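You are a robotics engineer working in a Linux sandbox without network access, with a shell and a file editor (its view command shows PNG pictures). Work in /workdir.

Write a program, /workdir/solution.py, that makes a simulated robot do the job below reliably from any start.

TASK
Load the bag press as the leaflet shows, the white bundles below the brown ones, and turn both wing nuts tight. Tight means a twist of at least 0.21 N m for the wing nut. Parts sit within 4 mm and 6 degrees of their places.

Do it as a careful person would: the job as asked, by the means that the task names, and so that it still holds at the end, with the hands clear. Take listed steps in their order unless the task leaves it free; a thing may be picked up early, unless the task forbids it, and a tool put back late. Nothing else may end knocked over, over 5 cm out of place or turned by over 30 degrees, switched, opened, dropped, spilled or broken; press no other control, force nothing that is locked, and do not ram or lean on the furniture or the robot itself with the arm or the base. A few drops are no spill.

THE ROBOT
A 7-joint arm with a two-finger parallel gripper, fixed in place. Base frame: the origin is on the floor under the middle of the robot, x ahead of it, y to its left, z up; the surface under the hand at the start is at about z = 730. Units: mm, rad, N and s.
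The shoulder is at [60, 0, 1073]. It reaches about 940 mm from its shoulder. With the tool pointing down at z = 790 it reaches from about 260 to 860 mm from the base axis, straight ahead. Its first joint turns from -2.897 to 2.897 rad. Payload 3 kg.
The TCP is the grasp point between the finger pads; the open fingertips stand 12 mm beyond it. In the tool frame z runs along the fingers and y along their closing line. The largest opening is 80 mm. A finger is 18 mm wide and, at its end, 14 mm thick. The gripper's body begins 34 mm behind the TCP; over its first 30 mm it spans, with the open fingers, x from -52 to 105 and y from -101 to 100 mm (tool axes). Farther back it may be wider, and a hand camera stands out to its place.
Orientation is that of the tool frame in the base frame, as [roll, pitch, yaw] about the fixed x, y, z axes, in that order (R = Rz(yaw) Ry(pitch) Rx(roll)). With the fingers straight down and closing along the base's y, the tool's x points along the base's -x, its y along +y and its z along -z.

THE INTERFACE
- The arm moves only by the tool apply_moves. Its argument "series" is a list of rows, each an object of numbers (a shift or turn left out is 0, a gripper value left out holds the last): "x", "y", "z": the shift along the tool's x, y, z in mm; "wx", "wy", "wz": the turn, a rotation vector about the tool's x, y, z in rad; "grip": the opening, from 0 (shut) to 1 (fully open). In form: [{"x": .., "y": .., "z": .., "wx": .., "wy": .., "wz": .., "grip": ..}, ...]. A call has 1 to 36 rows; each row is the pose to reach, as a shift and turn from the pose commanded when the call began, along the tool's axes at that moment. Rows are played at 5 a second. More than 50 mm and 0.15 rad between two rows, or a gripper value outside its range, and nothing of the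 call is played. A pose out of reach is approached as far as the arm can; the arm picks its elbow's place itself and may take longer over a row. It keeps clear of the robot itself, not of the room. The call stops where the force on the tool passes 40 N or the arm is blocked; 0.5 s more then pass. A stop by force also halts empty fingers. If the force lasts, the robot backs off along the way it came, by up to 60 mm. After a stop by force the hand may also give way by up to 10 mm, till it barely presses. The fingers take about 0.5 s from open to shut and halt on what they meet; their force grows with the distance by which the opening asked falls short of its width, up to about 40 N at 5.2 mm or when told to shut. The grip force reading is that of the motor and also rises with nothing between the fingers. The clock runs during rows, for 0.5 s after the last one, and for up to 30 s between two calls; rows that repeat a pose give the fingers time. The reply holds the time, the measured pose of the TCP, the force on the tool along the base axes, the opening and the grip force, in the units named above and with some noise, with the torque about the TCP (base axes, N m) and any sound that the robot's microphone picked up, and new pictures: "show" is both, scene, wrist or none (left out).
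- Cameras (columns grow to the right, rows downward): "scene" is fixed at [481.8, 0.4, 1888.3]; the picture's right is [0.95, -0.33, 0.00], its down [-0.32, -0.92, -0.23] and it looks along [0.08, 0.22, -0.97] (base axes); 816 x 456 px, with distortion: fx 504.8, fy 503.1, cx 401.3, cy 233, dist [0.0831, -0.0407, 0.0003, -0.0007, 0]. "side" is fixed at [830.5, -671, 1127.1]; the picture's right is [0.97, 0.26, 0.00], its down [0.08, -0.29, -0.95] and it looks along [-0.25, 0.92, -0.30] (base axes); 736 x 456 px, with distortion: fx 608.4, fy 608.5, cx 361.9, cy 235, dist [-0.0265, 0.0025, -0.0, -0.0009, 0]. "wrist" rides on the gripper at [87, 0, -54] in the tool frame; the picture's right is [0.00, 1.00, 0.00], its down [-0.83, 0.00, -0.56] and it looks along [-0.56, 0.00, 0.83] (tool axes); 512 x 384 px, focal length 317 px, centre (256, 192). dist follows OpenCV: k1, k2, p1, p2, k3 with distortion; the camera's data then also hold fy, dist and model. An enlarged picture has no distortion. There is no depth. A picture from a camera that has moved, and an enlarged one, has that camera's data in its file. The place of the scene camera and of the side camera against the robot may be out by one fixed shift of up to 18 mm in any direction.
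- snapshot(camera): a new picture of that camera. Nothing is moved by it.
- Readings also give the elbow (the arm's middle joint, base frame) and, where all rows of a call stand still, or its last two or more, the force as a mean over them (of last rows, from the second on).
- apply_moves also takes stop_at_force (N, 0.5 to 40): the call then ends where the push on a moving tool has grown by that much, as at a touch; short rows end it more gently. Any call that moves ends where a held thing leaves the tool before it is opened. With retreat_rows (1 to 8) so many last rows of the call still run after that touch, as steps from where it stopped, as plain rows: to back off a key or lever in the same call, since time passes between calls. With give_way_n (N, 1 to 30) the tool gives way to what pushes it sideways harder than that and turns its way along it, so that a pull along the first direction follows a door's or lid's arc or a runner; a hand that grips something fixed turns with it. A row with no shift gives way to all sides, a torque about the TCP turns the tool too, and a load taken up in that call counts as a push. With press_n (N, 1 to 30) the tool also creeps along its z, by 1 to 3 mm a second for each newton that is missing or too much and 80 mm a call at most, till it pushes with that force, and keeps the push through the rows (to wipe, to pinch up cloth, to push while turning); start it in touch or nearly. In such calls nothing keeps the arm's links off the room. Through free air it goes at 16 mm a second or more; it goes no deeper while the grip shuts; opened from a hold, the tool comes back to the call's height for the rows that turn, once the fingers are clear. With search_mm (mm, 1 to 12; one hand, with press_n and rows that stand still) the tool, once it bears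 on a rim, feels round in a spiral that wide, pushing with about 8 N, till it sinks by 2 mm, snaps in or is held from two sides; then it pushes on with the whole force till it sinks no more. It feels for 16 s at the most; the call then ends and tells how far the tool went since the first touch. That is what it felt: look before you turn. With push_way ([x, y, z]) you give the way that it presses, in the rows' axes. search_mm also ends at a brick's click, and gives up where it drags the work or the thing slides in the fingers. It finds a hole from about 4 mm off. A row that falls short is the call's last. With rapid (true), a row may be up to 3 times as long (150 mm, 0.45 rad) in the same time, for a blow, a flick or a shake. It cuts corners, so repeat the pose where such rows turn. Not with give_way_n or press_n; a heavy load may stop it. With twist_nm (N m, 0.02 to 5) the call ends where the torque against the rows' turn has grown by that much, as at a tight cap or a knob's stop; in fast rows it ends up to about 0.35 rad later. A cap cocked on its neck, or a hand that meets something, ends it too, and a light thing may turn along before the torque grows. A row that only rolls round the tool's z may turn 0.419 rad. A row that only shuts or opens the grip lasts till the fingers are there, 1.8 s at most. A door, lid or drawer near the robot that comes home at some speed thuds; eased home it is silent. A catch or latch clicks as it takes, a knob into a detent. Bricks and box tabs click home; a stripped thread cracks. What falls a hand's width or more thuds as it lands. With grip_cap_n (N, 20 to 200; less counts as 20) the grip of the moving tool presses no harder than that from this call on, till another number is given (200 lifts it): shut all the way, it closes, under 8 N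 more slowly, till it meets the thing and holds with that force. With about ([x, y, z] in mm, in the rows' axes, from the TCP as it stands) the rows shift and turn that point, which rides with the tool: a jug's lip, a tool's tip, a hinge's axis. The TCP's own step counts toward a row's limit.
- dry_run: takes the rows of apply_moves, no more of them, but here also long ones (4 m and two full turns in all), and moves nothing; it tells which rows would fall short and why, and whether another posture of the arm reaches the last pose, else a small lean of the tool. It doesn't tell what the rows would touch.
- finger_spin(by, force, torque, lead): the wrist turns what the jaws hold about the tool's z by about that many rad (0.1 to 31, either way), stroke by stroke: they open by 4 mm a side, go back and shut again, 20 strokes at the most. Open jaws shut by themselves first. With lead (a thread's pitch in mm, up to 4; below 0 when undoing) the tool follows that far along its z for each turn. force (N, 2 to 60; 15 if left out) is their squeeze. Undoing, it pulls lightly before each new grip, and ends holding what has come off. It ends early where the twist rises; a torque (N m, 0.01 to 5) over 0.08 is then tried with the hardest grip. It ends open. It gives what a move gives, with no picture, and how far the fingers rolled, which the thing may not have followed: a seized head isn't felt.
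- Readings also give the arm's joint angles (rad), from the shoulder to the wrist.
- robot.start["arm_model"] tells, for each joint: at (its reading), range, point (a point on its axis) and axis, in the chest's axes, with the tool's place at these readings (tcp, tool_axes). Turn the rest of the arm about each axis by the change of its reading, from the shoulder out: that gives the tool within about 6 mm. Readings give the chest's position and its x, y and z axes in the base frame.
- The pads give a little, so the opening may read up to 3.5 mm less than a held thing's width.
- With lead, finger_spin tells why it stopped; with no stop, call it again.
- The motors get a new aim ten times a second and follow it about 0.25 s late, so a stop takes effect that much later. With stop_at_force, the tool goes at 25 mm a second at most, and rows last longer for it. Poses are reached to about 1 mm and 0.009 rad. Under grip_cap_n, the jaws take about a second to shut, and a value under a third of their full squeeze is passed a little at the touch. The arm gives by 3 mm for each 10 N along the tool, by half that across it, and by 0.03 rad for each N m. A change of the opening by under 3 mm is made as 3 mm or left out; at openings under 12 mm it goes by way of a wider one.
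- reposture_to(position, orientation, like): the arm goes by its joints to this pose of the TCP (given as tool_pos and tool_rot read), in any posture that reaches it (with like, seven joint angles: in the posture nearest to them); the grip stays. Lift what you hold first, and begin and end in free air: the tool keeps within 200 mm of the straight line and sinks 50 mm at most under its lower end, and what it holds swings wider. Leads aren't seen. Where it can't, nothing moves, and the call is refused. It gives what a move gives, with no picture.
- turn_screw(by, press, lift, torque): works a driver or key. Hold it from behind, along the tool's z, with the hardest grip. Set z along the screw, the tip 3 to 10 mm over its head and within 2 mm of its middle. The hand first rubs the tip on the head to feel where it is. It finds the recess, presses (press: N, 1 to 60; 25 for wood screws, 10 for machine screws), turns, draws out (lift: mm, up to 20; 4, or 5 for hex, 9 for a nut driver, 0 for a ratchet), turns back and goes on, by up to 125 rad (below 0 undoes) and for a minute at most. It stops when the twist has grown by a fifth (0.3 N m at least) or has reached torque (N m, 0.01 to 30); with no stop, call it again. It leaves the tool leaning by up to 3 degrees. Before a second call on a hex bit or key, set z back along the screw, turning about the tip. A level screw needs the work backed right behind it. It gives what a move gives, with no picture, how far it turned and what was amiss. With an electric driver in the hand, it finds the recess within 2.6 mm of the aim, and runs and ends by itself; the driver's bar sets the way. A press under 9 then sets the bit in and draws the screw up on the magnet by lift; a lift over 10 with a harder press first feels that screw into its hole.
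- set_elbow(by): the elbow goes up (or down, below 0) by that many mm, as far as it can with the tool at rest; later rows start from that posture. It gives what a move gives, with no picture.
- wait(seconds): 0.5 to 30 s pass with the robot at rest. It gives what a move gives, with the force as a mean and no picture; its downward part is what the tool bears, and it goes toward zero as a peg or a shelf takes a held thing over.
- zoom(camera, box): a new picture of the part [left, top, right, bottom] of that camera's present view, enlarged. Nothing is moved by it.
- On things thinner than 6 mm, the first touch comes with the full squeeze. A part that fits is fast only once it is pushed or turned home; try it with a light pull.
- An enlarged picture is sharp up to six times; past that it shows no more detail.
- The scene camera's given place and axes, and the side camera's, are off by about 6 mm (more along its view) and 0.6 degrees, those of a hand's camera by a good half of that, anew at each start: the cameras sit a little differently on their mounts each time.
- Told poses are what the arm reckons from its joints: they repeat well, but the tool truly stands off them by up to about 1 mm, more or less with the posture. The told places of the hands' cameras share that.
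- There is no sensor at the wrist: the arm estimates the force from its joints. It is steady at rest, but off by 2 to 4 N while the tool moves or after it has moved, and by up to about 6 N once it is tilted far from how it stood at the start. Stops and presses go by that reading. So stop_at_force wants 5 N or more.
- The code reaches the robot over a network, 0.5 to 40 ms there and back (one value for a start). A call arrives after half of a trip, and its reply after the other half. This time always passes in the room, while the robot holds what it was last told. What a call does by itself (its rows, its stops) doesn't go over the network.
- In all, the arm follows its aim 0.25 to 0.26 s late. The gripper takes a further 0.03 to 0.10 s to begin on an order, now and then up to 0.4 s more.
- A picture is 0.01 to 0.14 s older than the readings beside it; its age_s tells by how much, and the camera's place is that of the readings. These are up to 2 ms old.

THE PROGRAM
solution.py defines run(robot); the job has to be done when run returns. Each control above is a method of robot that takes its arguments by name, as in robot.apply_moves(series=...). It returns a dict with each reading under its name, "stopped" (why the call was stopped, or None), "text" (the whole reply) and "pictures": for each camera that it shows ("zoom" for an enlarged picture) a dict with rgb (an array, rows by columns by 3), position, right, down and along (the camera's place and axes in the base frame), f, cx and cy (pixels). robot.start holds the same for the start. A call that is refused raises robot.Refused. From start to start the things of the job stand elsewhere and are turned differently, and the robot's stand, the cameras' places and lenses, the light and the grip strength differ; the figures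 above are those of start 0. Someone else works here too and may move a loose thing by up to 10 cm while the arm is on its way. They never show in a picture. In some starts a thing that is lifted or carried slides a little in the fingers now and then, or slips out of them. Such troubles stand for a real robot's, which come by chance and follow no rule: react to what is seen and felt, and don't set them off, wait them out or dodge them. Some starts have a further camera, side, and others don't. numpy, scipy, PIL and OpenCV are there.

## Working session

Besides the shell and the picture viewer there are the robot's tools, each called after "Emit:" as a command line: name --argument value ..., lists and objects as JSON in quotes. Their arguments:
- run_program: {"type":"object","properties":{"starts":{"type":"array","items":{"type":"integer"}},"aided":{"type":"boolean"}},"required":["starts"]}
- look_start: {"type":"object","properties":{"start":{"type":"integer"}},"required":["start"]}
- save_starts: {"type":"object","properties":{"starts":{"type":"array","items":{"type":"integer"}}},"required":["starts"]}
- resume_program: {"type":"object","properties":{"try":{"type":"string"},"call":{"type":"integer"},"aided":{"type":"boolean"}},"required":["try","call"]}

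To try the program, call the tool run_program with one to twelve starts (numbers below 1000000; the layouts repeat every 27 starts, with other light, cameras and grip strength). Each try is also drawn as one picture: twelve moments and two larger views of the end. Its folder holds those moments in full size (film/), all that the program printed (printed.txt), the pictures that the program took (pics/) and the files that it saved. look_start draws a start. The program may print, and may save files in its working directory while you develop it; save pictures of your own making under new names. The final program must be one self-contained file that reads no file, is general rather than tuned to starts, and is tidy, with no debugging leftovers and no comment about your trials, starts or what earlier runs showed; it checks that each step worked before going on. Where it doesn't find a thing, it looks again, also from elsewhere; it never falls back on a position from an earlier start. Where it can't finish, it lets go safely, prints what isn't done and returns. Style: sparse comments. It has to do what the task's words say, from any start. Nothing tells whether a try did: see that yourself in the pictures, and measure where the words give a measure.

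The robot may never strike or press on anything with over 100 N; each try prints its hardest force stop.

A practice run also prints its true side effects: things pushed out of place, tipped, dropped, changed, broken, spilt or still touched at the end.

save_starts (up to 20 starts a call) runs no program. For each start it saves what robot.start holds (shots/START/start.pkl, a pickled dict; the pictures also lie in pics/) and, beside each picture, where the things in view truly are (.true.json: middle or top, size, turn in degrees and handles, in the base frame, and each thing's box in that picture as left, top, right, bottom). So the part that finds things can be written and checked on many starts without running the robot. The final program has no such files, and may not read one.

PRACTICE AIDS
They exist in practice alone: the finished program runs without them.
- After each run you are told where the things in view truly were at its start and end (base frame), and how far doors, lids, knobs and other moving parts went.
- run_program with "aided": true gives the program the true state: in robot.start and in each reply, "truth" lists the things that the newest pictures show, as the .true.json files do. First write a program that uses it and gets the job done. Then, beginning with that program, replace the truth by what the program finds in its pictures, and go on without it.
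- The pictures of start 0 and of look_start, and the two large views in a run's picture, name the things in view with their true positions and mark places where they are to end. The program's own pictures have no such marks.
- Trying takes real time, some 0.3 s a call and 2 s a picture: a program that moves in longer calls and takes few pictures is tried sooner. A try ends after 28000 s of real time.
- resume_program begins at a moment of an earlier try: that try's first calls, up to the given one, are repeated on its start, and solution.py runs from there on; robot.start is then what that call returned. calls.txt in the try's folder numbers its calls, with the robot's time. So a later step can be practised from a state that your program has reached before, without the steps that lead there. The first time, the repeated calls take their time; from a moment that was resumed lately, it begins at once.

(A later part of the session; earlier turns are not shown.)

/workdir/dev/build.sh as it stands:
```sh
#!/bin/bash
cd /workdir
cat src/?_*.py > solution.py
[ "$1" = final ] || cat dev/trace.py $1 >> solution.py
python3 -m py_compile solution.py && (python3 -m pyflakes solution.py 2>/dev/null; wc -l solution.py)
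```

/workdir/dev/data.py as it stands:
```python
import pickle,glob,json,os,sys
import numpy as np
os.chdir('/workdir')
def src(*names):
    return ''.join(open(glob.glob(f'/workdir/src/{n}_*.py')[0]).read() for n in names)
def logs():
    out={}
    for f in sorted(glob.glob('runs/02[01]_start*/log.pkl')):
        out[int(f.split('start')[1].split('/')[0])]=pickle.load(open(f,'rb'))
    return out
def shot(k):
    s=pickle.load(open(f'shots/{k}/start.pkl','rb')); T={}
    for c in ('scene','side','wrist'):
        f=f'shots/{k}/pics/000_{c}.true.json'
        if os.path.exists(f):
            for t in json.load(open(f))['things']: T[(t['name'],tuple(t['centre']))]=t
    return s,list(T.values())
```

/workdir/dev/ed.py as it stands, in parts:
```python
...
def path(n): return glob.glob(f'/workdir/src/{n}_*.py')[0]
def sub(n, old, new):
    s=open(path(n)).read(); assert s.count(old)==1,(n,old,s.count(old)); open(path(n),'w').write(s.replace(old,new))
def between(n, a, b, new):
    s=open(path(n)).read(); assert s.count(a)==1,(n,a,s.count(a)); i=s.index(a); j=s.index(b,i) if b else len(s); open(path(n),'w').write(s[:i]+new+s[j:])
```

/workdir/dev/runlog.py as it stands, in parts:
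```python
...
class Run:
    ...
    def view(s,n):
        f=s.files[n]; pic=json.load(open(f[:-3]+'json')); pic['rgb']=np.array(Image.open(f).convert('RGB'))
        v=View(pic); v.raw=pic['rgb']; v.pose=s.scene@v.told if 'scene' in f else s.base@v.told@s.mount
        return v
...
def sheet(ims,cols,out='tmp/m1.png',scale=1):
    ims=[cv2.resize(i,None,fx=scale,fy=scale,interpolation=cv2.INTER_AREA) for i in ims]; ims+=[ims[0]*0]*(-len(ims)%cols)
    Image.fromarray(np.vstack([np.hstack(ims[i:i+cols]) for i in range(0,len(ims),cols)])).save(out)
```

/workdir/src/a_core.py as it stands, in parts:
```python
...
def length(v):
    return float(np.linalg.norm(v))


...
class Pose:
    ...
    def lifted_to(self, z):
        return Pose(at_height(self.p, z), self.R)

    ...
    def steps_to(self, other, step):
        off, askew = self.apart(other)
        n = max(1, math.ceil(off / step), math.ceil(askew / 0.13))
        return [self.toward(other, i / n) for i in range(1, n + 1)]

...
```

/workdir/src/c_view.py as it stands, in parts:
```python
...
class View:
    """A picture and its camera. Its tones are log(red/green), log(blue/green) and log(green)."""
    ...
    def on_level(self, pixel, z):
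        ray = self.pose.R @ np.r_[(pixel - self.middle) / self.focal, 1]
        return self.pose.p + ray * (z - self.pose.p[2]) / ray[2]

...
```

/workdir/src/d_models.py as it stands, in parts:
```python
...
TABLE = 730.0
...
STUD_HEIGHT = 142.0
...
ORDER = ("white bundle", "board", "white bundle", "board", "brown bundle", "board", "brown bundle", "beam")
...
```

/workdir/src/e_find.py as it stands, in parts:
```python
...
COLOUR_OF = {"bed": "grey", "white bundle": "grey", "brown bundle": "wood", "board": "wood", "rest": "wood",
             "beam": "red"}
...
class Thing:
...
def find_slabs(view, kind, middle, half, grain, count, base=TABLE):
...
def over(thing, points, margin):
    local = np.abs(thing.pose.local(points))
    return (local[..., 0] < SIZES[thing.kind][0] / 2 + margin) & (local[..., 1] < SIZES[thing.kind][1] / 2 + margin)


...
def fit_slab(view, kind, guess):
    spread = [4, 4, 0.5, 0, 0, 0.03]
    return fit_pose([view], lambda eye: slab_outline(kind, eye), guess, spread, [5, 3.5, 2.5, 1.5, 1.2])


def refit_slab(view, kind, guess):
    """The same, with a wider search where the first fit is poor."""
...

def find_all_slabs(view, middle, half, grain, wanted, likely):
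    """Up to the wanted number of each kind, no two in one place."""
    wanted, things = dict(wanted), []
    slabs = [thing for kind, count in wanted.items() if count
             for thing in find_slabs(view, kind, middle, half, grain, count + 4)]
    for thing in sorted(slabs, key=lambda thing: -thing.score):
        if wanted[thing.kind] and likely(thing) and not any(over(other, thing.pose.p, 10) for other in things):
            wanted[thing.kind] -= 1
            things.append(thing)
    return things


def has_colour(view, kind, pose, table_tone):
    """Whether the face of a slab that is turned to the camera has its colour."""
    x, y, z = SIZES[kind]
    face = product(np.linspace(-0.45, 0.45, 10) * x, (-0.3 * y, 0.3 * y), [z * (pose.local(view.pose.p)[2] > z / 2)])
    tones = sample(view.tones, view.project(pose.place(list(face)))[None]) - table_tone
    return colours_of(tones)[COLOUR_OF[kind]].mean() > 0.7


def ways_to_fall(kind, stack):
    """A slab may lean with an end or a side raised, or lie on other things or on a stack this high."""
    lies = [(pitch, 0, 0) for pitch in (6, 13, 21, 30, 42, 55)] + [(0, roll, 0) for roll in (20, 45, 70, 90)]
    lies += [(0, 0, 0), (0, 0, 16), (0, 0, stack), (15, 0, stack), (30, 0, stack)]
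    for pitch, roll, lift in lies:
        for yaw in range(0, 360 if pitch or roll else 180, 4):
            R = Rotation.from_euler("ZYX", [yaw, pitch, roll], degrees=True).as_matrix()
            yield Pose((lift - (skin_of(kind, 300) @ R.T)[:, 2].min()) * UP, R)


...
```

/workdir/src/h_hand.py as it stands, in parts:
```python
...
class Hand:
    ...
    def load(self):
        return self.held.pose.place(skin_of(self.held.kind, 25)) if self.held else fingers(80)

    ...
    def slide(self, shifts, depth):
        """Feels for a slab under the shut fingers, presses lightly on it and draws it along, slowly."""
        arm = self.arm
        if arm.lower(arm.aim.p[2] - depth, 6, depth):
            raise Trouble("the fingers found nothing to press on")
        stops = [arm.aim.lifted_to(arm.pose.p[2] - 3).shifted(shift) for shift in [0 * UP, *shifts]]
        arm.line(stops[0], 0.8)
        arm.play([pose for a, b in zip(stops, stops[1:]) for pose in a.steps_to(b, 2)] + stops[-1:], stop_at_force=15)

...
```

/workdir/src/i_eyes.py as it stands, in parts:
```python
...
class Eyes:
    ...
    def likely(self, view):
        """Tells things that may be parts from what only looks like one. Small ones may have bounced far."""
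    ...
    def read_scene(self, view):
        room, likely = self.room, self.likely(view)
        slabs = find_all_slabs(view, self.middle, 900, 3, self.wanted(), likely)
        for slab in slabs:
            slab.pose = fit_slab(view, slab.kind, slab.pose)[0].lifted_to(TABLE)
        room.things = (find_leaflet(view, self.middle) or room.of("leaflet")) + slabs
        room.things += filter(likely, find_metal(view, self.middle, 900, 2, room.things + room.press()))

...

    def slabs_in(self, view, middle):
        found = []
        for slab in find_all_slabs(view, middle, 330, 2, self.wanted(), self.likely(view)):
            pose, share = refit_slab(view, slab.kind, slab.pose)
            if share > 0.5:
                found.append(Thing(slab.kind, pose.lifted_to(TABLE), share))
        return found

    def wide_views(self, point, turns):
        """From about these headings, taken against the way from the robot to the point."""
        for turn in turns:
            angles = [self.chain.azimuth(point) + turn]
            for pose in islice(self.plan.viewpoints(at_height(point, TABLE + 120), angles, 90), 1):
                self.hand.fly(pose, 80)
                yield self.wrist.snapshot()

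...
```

Emit:
run_program --starts '[47,61,62,63,65,66]' --aided true

```text
start 47: the program ran to its end; ended at 865 s after 581 calls; force stops 0; side effects: bp bundle3 was dropped, not set down; bp bundle0 was dropped, not set down; bp board2 was dropped, not set down; bp bundle1 was dropped, not set down; picture: runs/040_start47/film.png
truly, at the start (base frame, mm): press bed middle [414.0, 337.0, 801.0], turned -40.0 degrees; white bag bundle middle [157.0, 487.0, 738.0], turned 41.0 degrees; press board middle [549.0, 192.0, 735.0], turned 38.0 degrees; white bag bundle middle [338.0, 220.0, 738.0], turned -52.0 degrees; press board middle [632.0, 148.0, 735.0], turned 45.0 degrees; brown bag bundle middle [209.0, 417.0, 738.0], turned 51.0 degrees; press board middle [730.0, 110.0, 735.0], turned -142.0 degrees; brown bag bundle middle [56.0, 622.0, 738.0], turned 142.0 degrees; press beam middle [576.0, 440.0, 741.0], turned -46.0 degrees; washer middle [271.0, 585.0, 748.0], turned -39.0 degrees; washer middle [314.0, 551.0, 748.0], turned -39.0 degrees; wing nut middle [240.0, 637.0, 747.0], turned 31.0 degrees; wing nut middle [363.0, 634.0, 739.0], turned 7.0 degrees
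truly, at the end (base frame, mm): press bed middle [414.0, 337.0, 801.0], turned -40.0 degrees; white bag bundle middle [414.0, 337.0, 778.0], turned 139.0 degrees; press board middle [414.0, 337.0, 817.0], turned -39.0 degrees; white bag bundle middle [412.0, 336.0, 752.0], turned -40.0 degrees; press board middle [413.0, 338.0, 765.0], turned 140.0 degrees; brown bag bundle middle [413.0, 337.0, 804.0], turned -39.0 degrees; press board middle [414.0, 336.0, 791.0], turned 141.0 degrees; brown bag bundle middle [415.0, 337.0, 830.0], turned 141.0 degrees; press beam middle [413.0, 338.0, 849.0], turned -39.0 degrees; washer middle [271.0, 585.0, 748.0], turned -39.0 degrees; washer middle [314.0, 551.0, 748.0], turned -39.0 degrees; wing nut middle [240.0, 637.0, 747.0], turned 31.0 degrees; wing nut middle [363.0, 634.0, 739.0], turned 7.0 degrees
calls 580 troubles: lay_slab the white bundle slipped out | lay_slab the white bundle slipped out | lay_slab the board slipped out | lay_slab the board slipped out | lay_slab the brown bundle slipped out

start 61: the program ran to its end; ended at 1977 s after 1126 calls; force stops 0; side effects: bp bundle0 was dropped, not set down; bp board2 was dropped, not set down; bp bundle1 was dropped, not set down; bp board1 was dropped, not set down; bp beam was dropped, not set down; picture: runs/040_start61/film.png
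truly, at the start (base frame, mm): press bed middle [543.0, -53.0, 801.0], turned -83.0 degrees; white bag bundle middle [459.0, 240.0, 738.0], turned 1.0 degrees; press board middle [511.0, -251.0, 735.0], turned 2.0 degrees; white bag bundle middle [403.0, -46.0, 738.0], turned 96.0 degrees; press board middle [485.0, -334.0, 735.0], turned 1.0 degrees; brown bag bundle middle [486.0, 163.0, 738.0], turned -3.0 degrees; press board middle [602.0, -463.0, 735.0], turned 174.0 degrees; brown bag bundle middle [428.0, 320.0, 738.0], turned 4.0 degrees; press beam middle [665.0, -13.0, 741.0], turned 87.0 degrees; washer middle [637.0, 238.0, 748.0], turned -95.0 degrees; washer middle [632.0, 183.0, 748.0], turned -95.0 degrees; wing nut middle [548.0, 391.0, 739.0], turned -92.0 degrees; wing nut middle [389.0, 408.0, 739.0], turned 41.0 degrees; washer rest middle [638.0, 258.0, 738.0], turned -95.0 degrees
truly, at the end (base frame, mm): press bed middle [542.0, -53.0, 801.0], turned -83.0 degrees; white bag bundle middle [540.0, -53.0, 778.0], turned -81.0 degrees; press board middle [541.0, -53.0, 791.0], turned 97.0 degrees; white bag bundle middle [541.0, -52.0, 752.0], turned 96.0 degrees; press board middle [542.0, -52.0, 765.0], turned 96.0 degrees; brown bag bundle middle [541.0, -52.0, 829.0], turned -84.0 degrees; press board middle [542.0, -53.0, 816.0], turned -83.0 degrees; brown bag bundle middle [542.0, -52.0, 803.0], turned -83.0 degrees; press beam middle [542.0, -53.0, 848.0], turned 97.0 degrees; washer middle [637.0, 238.0, 748.0], turned -95.0 degrees; washer middle [632.0, 183.0, 748.0], turned -95.0 degrees; wing nut middle [548.0, 391.0, 739.0], turned -92.0 degrees; wing nut middle [389.0, 408.0, 739.0], turned 41.0 degrees
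calls 1125 troubles: lay_slab the white bundle slipped out | lay_slab the board slipped out | lay_slab the white bundle slipped out | lay_slab the board slipped out | after_fall the white bundle has been shifted | lay_slab no board is to be found | lay_slab the board slipped out | lay_slab the beam slipped out

start 62: the program ran to its end; ended at 524 s after 355 calls; force stops 0; side effects: none; picture: runs/040_start62/film.png
truly, at the start (base frame, mm): press bed middle [403.0, 346.0, 801.0], turned -53.0 degrees; white bag bundle middle [137.0, 476.0, 738.0], turned 57.0 degrees; press board middle [529.0, 165.0, 735.0], turned 41.0 degrees; white bag bundle middle [292.0, 284.0, 738.0], turned -36.0 degrees; press board middle [686.0, 161.0, 735.0], turned 45.0 degrees; brown bag bundle middle [216.0, 428.0, 738.0], turned 46.0 degrees; press board middle [682.0, 33.0, 735.0], turned 53.0 degrees; brown bag bundle middle [63.0, 680.0, 738.0], turned -86.0 degrees; press beam middle [527.0, 453.0, 741.0], turned -34.0 degrees; washer middle [272.0, 583.0, 748.0], turned -45.0 degrees; washer middle [311.0, 544.0, 748.0], turned -45.0 degrees; wing nut middle [382.0, 542.0, 739.0], turned 132.0 degrees; wing nut middle [343.0, 729.0, 739.0], turned -107.0 degrees; washer rest middle [258.0, 598.0, 738.0], turned -45.0 degrees
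truly, at the end (base frame, mm): press bed middle [403.0, 346.0, 801.0], turned -53.0 degrees; white bag bundle middle [137.0, 476.0, 738.0], turned 57.0 degrees; press board middle [529.0, 165.0, 735.0], turned 41.0 degrees; white bag bundle middle [212.0, 642.0, 746.0], turned 15.0 degrees; press board middle [686.0, 161.0, 735.0], turned 45.0 degrees; brown bag bundle middle [216.0, 428.0, 738.0], turned 46.0 degrees; press board middle [682.0, 33.0, 735.0], turned 53.0 degrees; brown bag bundle middle [63.0, 680.0, 738.0], turned -86.0 degrees; press beam middle [527.0, 453.0, 741.0], turned -34.0 degrees; washer middle [272.0, 583.0, 748.0], turned -45.0 degrees; washer middle [311.0, 544.0, 748.0], turned -45.0 degrees; wing nut middle [382.0, 542.0, 739.0], turned 132.0 degrees; wing nut middle [343.0, 729.0, 739.0], turned -107.0 degrees
Stopped at layer 1 (white bundle): the white bundle isn't where it was. Not done: layer 1 (white bundle), layer 2 (board), layer 3 (white bundle), layer 4 (board), layer 5 (brown bundle), layer 6 (board), layer 7 (brown bundle), layer 8 (beam).
calls 354 troubles: lay_slab the white bundle slipped out | check the white bundle isn't where it was | check the white bundle isn't where it was | check the white bundle isn't where it was | check the white bundle isn't where it was | check the white bundle isn't where it was | check the white bundle isn't where it was | check the white bundle isn't where it was | check the white bundle isn't where it was | check the white bundle isn't where it was | check the white bundle isn't where it was | check the white bund

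start 63: the program ran to its end; ended at 826 s after 564 calls; force stops 0; side effects: bp bundle0 was dropped, not set down; bp bundle2 was dropped, not set down; bp board1 was dropped, not set down; bp beam was dropped, not set down; bp board0 was dropped, not set down; picture: runs/040_start63/film.png
truly, at the start (base frame, mm): press bed middle [449.0, 385.0, 801.0], turned -40.0 degrees; white bag bundle middle [154.0, 588.0, 738.0], turned -39.0 degrees; press board middle [626.0, 267.0, 735.0], turned 47.0 degrees; white bag bundle middle [356.0, 319.0, 738.0], turned 126.0 degrees; press board middle [694.0, 183.0, 735.0], turned 36.0 degrees; brown bag bundle middle [249.0, 491.0, 738.0], turned 43.0 degrees; press board middle [849.0, 118.0, 735.0], turned 64.0 degrees; brown bag bundle middle [127.0, 751.0, 738.0], turned -55.0 degrees; press beam middle [574.0, 542.0, 741.0], turned -47.0 degrees; washer middle [343.0, 654.0, 748.0], turned -45.0 degrees; washer middle [382.0, 615.0, 748.0], turned -45.0 degrees; wing nut middle [419.0, 643.0, 739.0], turned 22.0 degrees; wing nut middle [413.0, 733.0, 739.0], turned 62.0 degrees
truly, at the end (base frame, mm): press bed middle [449.0, 385.0, 801.0], turned -40.0 degrees; white bag bundle middle [451.0, 384.0, 778.0], turned -40.0 degrees; press board middle [449.0, 385.0, 765.0], turned 139.0 degrees; white bag bundle middle [450.0, 383.0, 752.0], turned 139.0 degrees; press board middle [450.0, 383.0, 791.0], turned 140.0 degrees; brown bag bundle middle [450.0, 384.0, 804.0], turned -41.0 degrees; press board middle [449.0, 384.0, 817.0], turned 140.0 degrees; brown bag bundle middle [449.0, 385.0, 830.0], turned -41.0 degrees; press beam middle [449.0, 384.0, 849.0], turned -40.0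 degrees; washer middle [343.0, 654.0, 748.0], turned -45.0 degrees; washer middle [382.0, 615.0, 748.0], turned -45.0 degrees; wing nut middle [419.0, 643.0, 739.0], turned 22.0 degrees; wing nut middle [413.0, 733.0, 739.0], turned 62.0 degrees
calls 563 troubles: lay_slab the board slipped out | lay_slab the white bundle slipped out | lay_slab the board slipped out | lay_slab the brown bundle slipped out | lay_slab the beam slipped out

start 65: the program ran to its end; ended at 1152 s after 712 calls; force stops 1, the hardest at 40 N; side effects: bp beam was dropped, not set down; bp bundle0 was dropped, not set down; bp bundle3 was dropped, not set down; bp bundle1 was dropped, not set down; picture: runs/040_start65/film.png
truly, at the start (base frame, mm): press bed middle [676.0, -27.0, 801.0], turned -96.0 degrees; white bag bundle middle [840.0, 232.0, 738.0], turned 92.0 degrees; press board middle [706.0, -258.0, 735.0], turned -1.0 degrees; white bag bundle middle [555.0, 34.0, 738.0], turned -103.0 degrees; press board middle [665.0, -340.0, 735.0], turned 0.0 degrees; brown bag bundle middle [601.0, 230.0, 738.0], turned 11.0 degrees; press board middle [646.0, -519.0, 735.0], turned -76.0 degrees; brown bag bundle middle [617.0, 346.0, 738.0], turned 4.0 degrees; press beam middle [804.0, -62.0, 741.0], turned -93.0 degrees; washer middle [754.0, 240.0, 748.0], turned -87.0 degrees; washer middle [757.0, 185.0, 748.0], turned -87.0 degrees; wing nut middle [583.0, 426.0, 739.0], turned 119.0 degrees; wing nut middle [820.0, 425.0, 739.0], turned 134.0 degrees; washer rest middle [753.0, 260.0, 738.0], turned -87.0 degrees
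truly, at the end (base frame, mm): press bed middle [676.0, -27.0, 801.0], turned -96.0 degrees; white bag bundle middle [676.0, -26.0, 778.0], turned 85.0 degrees; press board middle [676.0, -27.0, 791.0], turned 85.0 degrees; white bag bundle middle [676.0, -28.0, 752.0], turned -96.0 degrees; press board middle [676.0, -27.0, 765.0], turned 85.0 degrees; brown bag bundle middle [676.0, -28.0, 804.0], turned -96.0 degrees; press board middle [676.0, -29.0, 817.0], turned -96.0 degrees; brown bag bundle middle [676.0, -28.0, 830.0], turned -96.0 degrees; press beam middle [676.0, -27.0, 849.0], turned -96.0 degrees; washer middle [754.0, 240.0, 748.0], turned -87.0 degrees; washer middle [757.0, 185.0, 748.0], turned -87.0 degrees; wing nut middle [583.0, 426.0, 739.0], turned 119.0 degrees; wing nut middle [820.0, 425.0, 739.0], turned 134.0 degrees
calls 711 troubles: lay_slab the white bundle slipped out | lay_slab the white bundle slipped out | lay_slab the brown bundle slipped out | check the board isn't where it was | lay_slab the beam slipped out | after_fall the brown bundle has been shifted | lay_slab the brown bundle slipped out

start 66: the program ran to its end; ended at 2681 s after 1496 calls; force stops 0; side effects: bp bundle3 was dropped, not set down; bp bundle1 was dropped, not set down; bp bundle0 was dropped, not set down; bp board1 was dropped, not set down; bp board2 was dropped, not set down; bp board0 was dropped, not set down; picture: runs/040_start66/film.png
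truly, at the start (base frame, mm): press bed middle [535.0, 412.0, 801.0], turned -44.0 degrees; white bag bundle middle [550.0, 701.0, 738.0], turned -9.0 degrees; press board middle [637.0, 233.0, 735.0], turned 43.0 degrees; white bag bundle middle [400.0, 345.0, 738.0], turned 122.0 degrees; press board middle [704.0, 170.0, 735.0], turned 42.0 degrees; brown bag bundle middle [339.0, 483.0, 738.0], turned 42.0 degrees; press board middle [822.0, 30.0, 735.0], turned 5.0 degrees; brown bag bundle middle [171.0, 641.0, 738.0], turned 43.0 degrees; press beam middle [652.0, 478.0, 741.0], turned -43.0 degrees; washer middle [429.0, 639.0, 748.0], turned -45.0 degrees; washer middle [467.0, 600.0, 748.0], turned -45.0 degrees; wing nut middle [309.0, 606.0, 739.0], turned 85.0 degrees; wing nut middle [227.0, 496.0, 739.0], turned 143.0 degrees
truly, at the end (base frame, mm): press bed middle [535.0, 412.0, 801.0], turned -44.0 degrees; white bag bundle middle [535.0, 412.0, 778.0], turned -44.0 degrees; press board middle [535.0, 412.0, 765.0], turned -43.0 degrees; white bag bundle middle [537.0, 411.0, 752.0], turned 136.0 degrees; press board middle [535.0, 412.0, 791.0], turned 136.0 degrees; brown bag bundle middle [535.0, 413.0, 830.0], turned -44.0 degrees; press board middle [535.0, 413.0, 817.0], turned -44.0 degrees; brown bag bundle middle [534.0, 413.0, 804.0], turned -44.0 degrees; press beam middle [532.0, 415.0, 883.0], turned -44.0 degrees; washer middle [426.0, 655.0, 748.0], turned -42.0 degrees; washer middle [469.0, 625.0, 748.0], turned -48.0 degrees; wing nut middle [308.0, 636.0, 738.0], turned 86.0 degrees; wing nut middle [227.0, 496.0, 739.0], turned 143.0 degrees
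Stopped at layer 8 (beam): no brown bundle is to be found. Not done: layer 8 (beam).
calls 1495 troubles: lay_slab the white bundle slipped out | lay_slab the board slipped out | after_fall the white bundle has been shifted | lay_slab the white bundle slipped out | take the hand met something over the white bundle | take the hand met something over the white bundle | lay_slab the board slipped out | lay_slab the brown bundle slipped out | lay_slab the board slipped out | lay_slab the beam slipped out | find_studs the studs aren't to be seen | find_studs the studs aren't to be seen | find_studs the s
```

```bash
cd /workdir; dev/lg 040_start62 'read_scene' 900 | head -3; dev/lg 040_start65 'STOP|lower|grip|> ' 200 | grep -B6 -A2 'STOP.*limit'
```

```text
= read_scene . leaflet<582.7 555.8 730.0 -52.8>1.00 brown bundle<209.3 447.7 730.0 45.5>0.94 white bundle<285.4 304.2 730.0 144.0>0.92 bed<396.0 365.9 730.0 127.3>0.91 board<521.2 184.2 730.0 40.9>0.90 white bundle<129.9 498.1 730.0 59.8>0.87 board<677.0 180.0 730.0 44.8>0.87 board<672.4 51.9 730.0 52.3>0.86 beam<520.4 473.0 730.0 145.0>0.77 rest<52.6 709.8 730.0 93.4>0.76 brown bundle<627.9 69.3 730.0 126.0>0.58 metal<376.7 557.8 730.0 0.0>0.53 metal<338.7 751.8 730.0 0.0>0.51 metal<304.7 565.8 730.0 0.0>0.29 metal<266.7 605.8 730.0 0.0>0.24
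= read_scene . leaflet<588.7 535.8 730.0 -52.8>0.99 white bundle<292.3 284.9 730.0 144.1>0.93 brown bundle<216.3 427.8 730.0 45.7>0.93 board<527.7 166.3 730.0 41.1>0.91 white bundle<138.6 476.4 730.0 57.1>0.91 board<678.5 34.8 730.0 52.7>0.89 board<683.1 162.8 730.0 45.0>0.85 beam<525.9 453.7 730.0 145.2>0.78 rest<64.6 670.7 730.0 96.6>0.75 brown bundle<648.8 73.9 730.0 156.1>0.59 metal<382.7 537.8 730.0 0.0>0.53 metal<344.7 729.8 730.0 0.0>0.51 metal<310.7 547.8 730.0 0.0>0.31 metal<270.7 585.8 730.0 0.0>0.26
> lay_slab #154
> measure_slab white bundle<840.0 230.4 730.0 90.8>0.86 #154
= slabs_in . [840.0, 230.4, 730.0] -> [white bundle<840.0 231.4 730.0 91.3>0.63 rest<753.0 258.4 730.0 92.7>0.84]
= drag white bundle<840.0 231.4 730.0 91.3>0.63 -> [<842.2 229.3 760.7 h-43.7/25.0> [[0.3, -12.0, 0.0] [0.5, -24.0, 0.0] [0.8, -36.0, 0.0] [-10.9, -48.3, 0.0]]]
> drag white bundle<840.0 231.4 730.0 91.3>0.63 <842.2 229.3 760.7 h-43.7/25.0> [[0.3, -12.0, 0.0] [0.5, -24.0, 0.0] [0.8, -36.0, 0.0] [-10.9, -48.3, 0.0]] #156
= lower 753.81 6 29 -> False <842.3 229.3 760.6 h-44.0/25.2> F [-0.7, -0.1, -0.3] T -0.19 op 0.00 16: the force on the tool chan
STOP #161 stopped in row 5: the force on the tool passed its limit at 40 N (the readings are from after the stop); the commanded pose is now the measured one
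> measure_slab white bundle<829.5 183.8 730.0 91.3>0.63 #164
= slabs_in . [829.5, 183.8, 730.0] -> [white bundle<831.5 183.9 730.0 90.9>0.75 rest<753.0 259.7 730.0 93.3>0.57]
```

```bash
cd /workdir; cat > tmp/a.py <<'EOF'
exec(open('/workdir/dev/runlog.py').read())
r=Run('040_start62'); n=[int(l.split()[1][1:]) for l in r.lines if l.startswith('pic #') and 'scene' in l][0]
v=r.view(n); mid=v.on_level(v.middle,TABLE)
for k in ('rest','brown bundle','board'):
    print(k,[(t.pose.p[:2].round().tolist(),round(t.score,2),round(fit_slab(v,k,t.pose)[1],2)) for t in find_slabs(v,k,mid,900,3,6)])
sheet([v.raw],1,scale=1.3)
EOF
python3 tmp/a.py
```

```text
rest [([260.0, 598.0], 0.77, 0.65), ([62.0, 691.0], 0.75, 0.37), ([206.0, 421.0], 0.72, 0.4), ([677.0, 106.0], 0.55, 0.13), ([716.0, 136.0], 0.52, 0.13), ([650.0, 61.0], 0.49, 0.1)]
brown bundle [([215.0, 427.0], 0.93, 0.62), ([65.0, 676.0], 0.7, 0.55), ([692.0, 127.0], 0.61, 0.14), ([650.0, 73.0], 0.59, 0.14), ([230.0, 604.0], 0.54, 0.13), ([560.0, 208.0], 0.53, 0.1)]
board [([527.0, 166.0], 0.93, 0.89), ([683.0, 163.0], 0.91, 0.89), ([677.0, 34.0], 0.86, 0.88), ([242.0, 613.0], 0.65, 0.36), ([251.0, 463.0], 0.65, 0.37), ([62.0, 691.0], 0.63, 0.25)]
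```

View /workdir/tmp/m1.png

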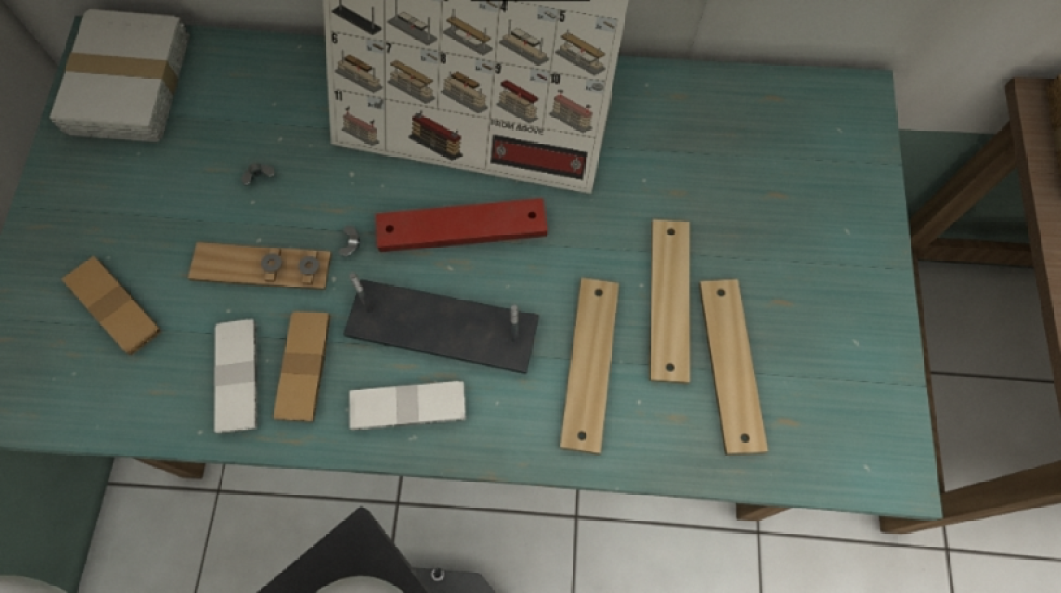

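```bash
cd /workdir; cp src/e_find.py tmp/e_old.py; python3 - <<'EOF'
exec(open('/workdir/dev/ed.py').read())
between('e','def find_all_slabs','def has_colour','''def find_all_slabs(view, middle, half, grain, wanted, likely, least):
    """Up to the wanted number of each kind, no two in one place, with the least share of their edges showing."""
    wanted, rated, things = dict(wanted), [], []
    for kind in filter(wanted.get, wanted):
        for slab in filter(likely, find_slabs(view, kind, middle, half, grain, wanted[kind] + 4)):
            pose, share = refit_slab(view, kind, slab.pose)
            if share > least:
                rated.append((slab.score + share, Thing(kind, pose.lifted_to(TABLE), share)))
    for _, thing in sorted(rated, key=lambda pair: -pair[0]):
        if wanted[thing.kind] and not any(over(other, thing.pose.p, 10) for other in things):
            wanted[thing.kind] -= 1
            things.append(thing)
    return things


''')
sub('i','''        slabs = find_all_slabs(view, self.middle, 900, 3, self.wanted(), likely)
        for slab in slabs:
            slab.pose = fit_slab(view, slab.kind, slab.pose)[0].lifted_to(TABLE)
''','''        slabs = find_all_slabs(view, self.middle, 900, 3, self.wanted(), likely, 0.25)
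''')
between('i','    def slabs_in(self','    def wide_views','''    def slabs_in(self, view, middle):
        return find_all_slabs(view, middle, 330, 2, self.wanted(), self.likely(view), 0.5)

''')
sub('e','(0, 0, stack), (15,','(0, 0, stack), (0, 0, STUD_HEIGHT), (15,')
sub('h','a.steps_to(b, 2)] + stops[-1:], stop_at_force=15)','a.steps_to(b, 1.6)] + stops[-1:], stop_at_force=10)')
EOF
cat > dev/t_scene.py <<'EOF'
exec(open('/workdir/dev/runlog.py').read())
import time
NAME={'press bed':'bed','white bag bundle':'white bundle','brown bag bundle':'brown bundle','press board':'board','press beam':'beam','washer rest':'rest'}
TR={}
for d in glob.glob('shots/*'):
    k=int(d.split('/')[1])
    for t in shot(k)[1]:
        if t['name'] in NAME: TR.setdefault(k%27,{})[(NAME[t['name']],tuple(np.round(np.array(t['centre'][:2])/8)))]=np.array(t['centre'][:2])
def one(d):
    k=int(d.split('start')[1]); fs=sorted(f for f in glob.glob(d+'/pics/*scene.png') if '/000_' not in f)
    if not fs: return
    pic=json.load(open(fs[0][:-3]+'json')); pic['rgb']=np.array(Image.open(fs[0]).convert('RGB')); v=View(pic); mid=v.on_level(v.middle,TABLE)
    t0=time.time()
    F=find_all_slabs(v,mid,900,3,{c:ORDER.count(c) or 1 for c in COLOUR_OF},lambda t:260<length(t.pose.p[:2]-[60,0])<960,0.25)
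    bad=[(t.kind,t.pose.p[:2].round().tolist(),round(t.score,2)) for t in F if not any(n==t.kind and length(p-t.pose.p[:2])<60 for (n,_),p in TR[k%27].items())]
    low=min(F,key=lambda t:t.score)
    return k,len(F),bad,(low.kind,round(low.score,2)),round(time.time()-t0)
from multiprocessing import Pool
D={int(d.split('start')[1]):d for d in sorted(glob.glob('runs/0[2-9]*_start*')) if os.path.exists(d+'/log.txt')}
R=[r for r in Pool(2).map(one,list(D.values())) if r]
print(len(R),'max time',max(r[4] for r in R)); print([r[:3] for r in R if r[1]!=10 or r[2]]); print(sorted((r[3][::-1] for r in R))[:12])
EOF
python3 dev/t_scene.py
```

```text
54 max time 13
[(1, 10, [('rest', [817.0, 248.0], 0.79)]), (2, 10, [('rest', [282.0, 750.0], 0.84)]), (3, 10, [('rest', [321.0, 712.0], 0.86)]), (4, 10, [('rest', [186.0, 618.0], 0.7)]), (5, 10, [('rest', [328.0, 609.0], 0.81)]), (6, 10, [('rest', [340.0, 731.0], 0.83)]), (12, 10, [('rest', [414.0, 669.0], 0.83)]), (9, 10, [('rest', [348.0, 664.0], 0.92)]), (29, 10, [('rest', [280.0, 741.0], 0.78)]), (31, 10, [('rest', [210.0, 634.0], 0.85)]), (32, 10, [('rest', [337.0, 615.0], 0.98)]), (37, 10, [('rest', [398.0, 694.0], 0.93)]), (41, 10, [('rest', [295.0, 721.0], 0.91)]), (44, 10, [('rest', [376.0, 645.0], 0.94)]), (28, 10, [('rest', [818.0, 280.0], 0.92)]), (30, 10, [('rest', [298.0, 684.0], 0.82)]), (33, 10, [('rest', [335.0, 712.0], 0.98)]), (48, 10, [('rest', [262.0, 676.0], 0.84)]), (55, 10, [('rest', [816.0, 304.0], 0.73)]), (56, 10, [('rest', [296.0, 734.0], 0.72)]), (57, 10, [('rest', [313.0, 695.0], 0.85)]), (58, 10, [('rest', [183.0, 652.0], 0.84)]), (59, 10, [('rest', [337.0, 622.0], 0.98)]), (60, 10, [('rest', [323.0, 747.0], 0.94)]), (63, 10, [('rest', [341.0, 676.0], 0.87)]), (64, 10, [('rest', [394.0, 729.0], 0.89)]),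 (66, 10, [('rest', [427.0, 666.0], 0.88)]), (68, 10, [('rest', [306.0, 684.0], 0.84)])]
[(0.46, 'brown bundle'), (0.46, 'brown bundle'), (0.55, 'bed'), (0.55, 'brown bundle'), (0.56, 'brown bundle'), (0.6, 'brown bundle'), (0.6, 'brown bundle'), (0.6, 'brown bundle'), (0.6, 'white bundle'), (0.6, 'white bundle'), (0.61, 'white bundle'), (0.61, 'white bundle')]
```

```bash
cd /workdir; dev/build.sh; rm -rf tmp/src_041; cp -r src tmp/src_041
```

```text
2303 solution.py
```

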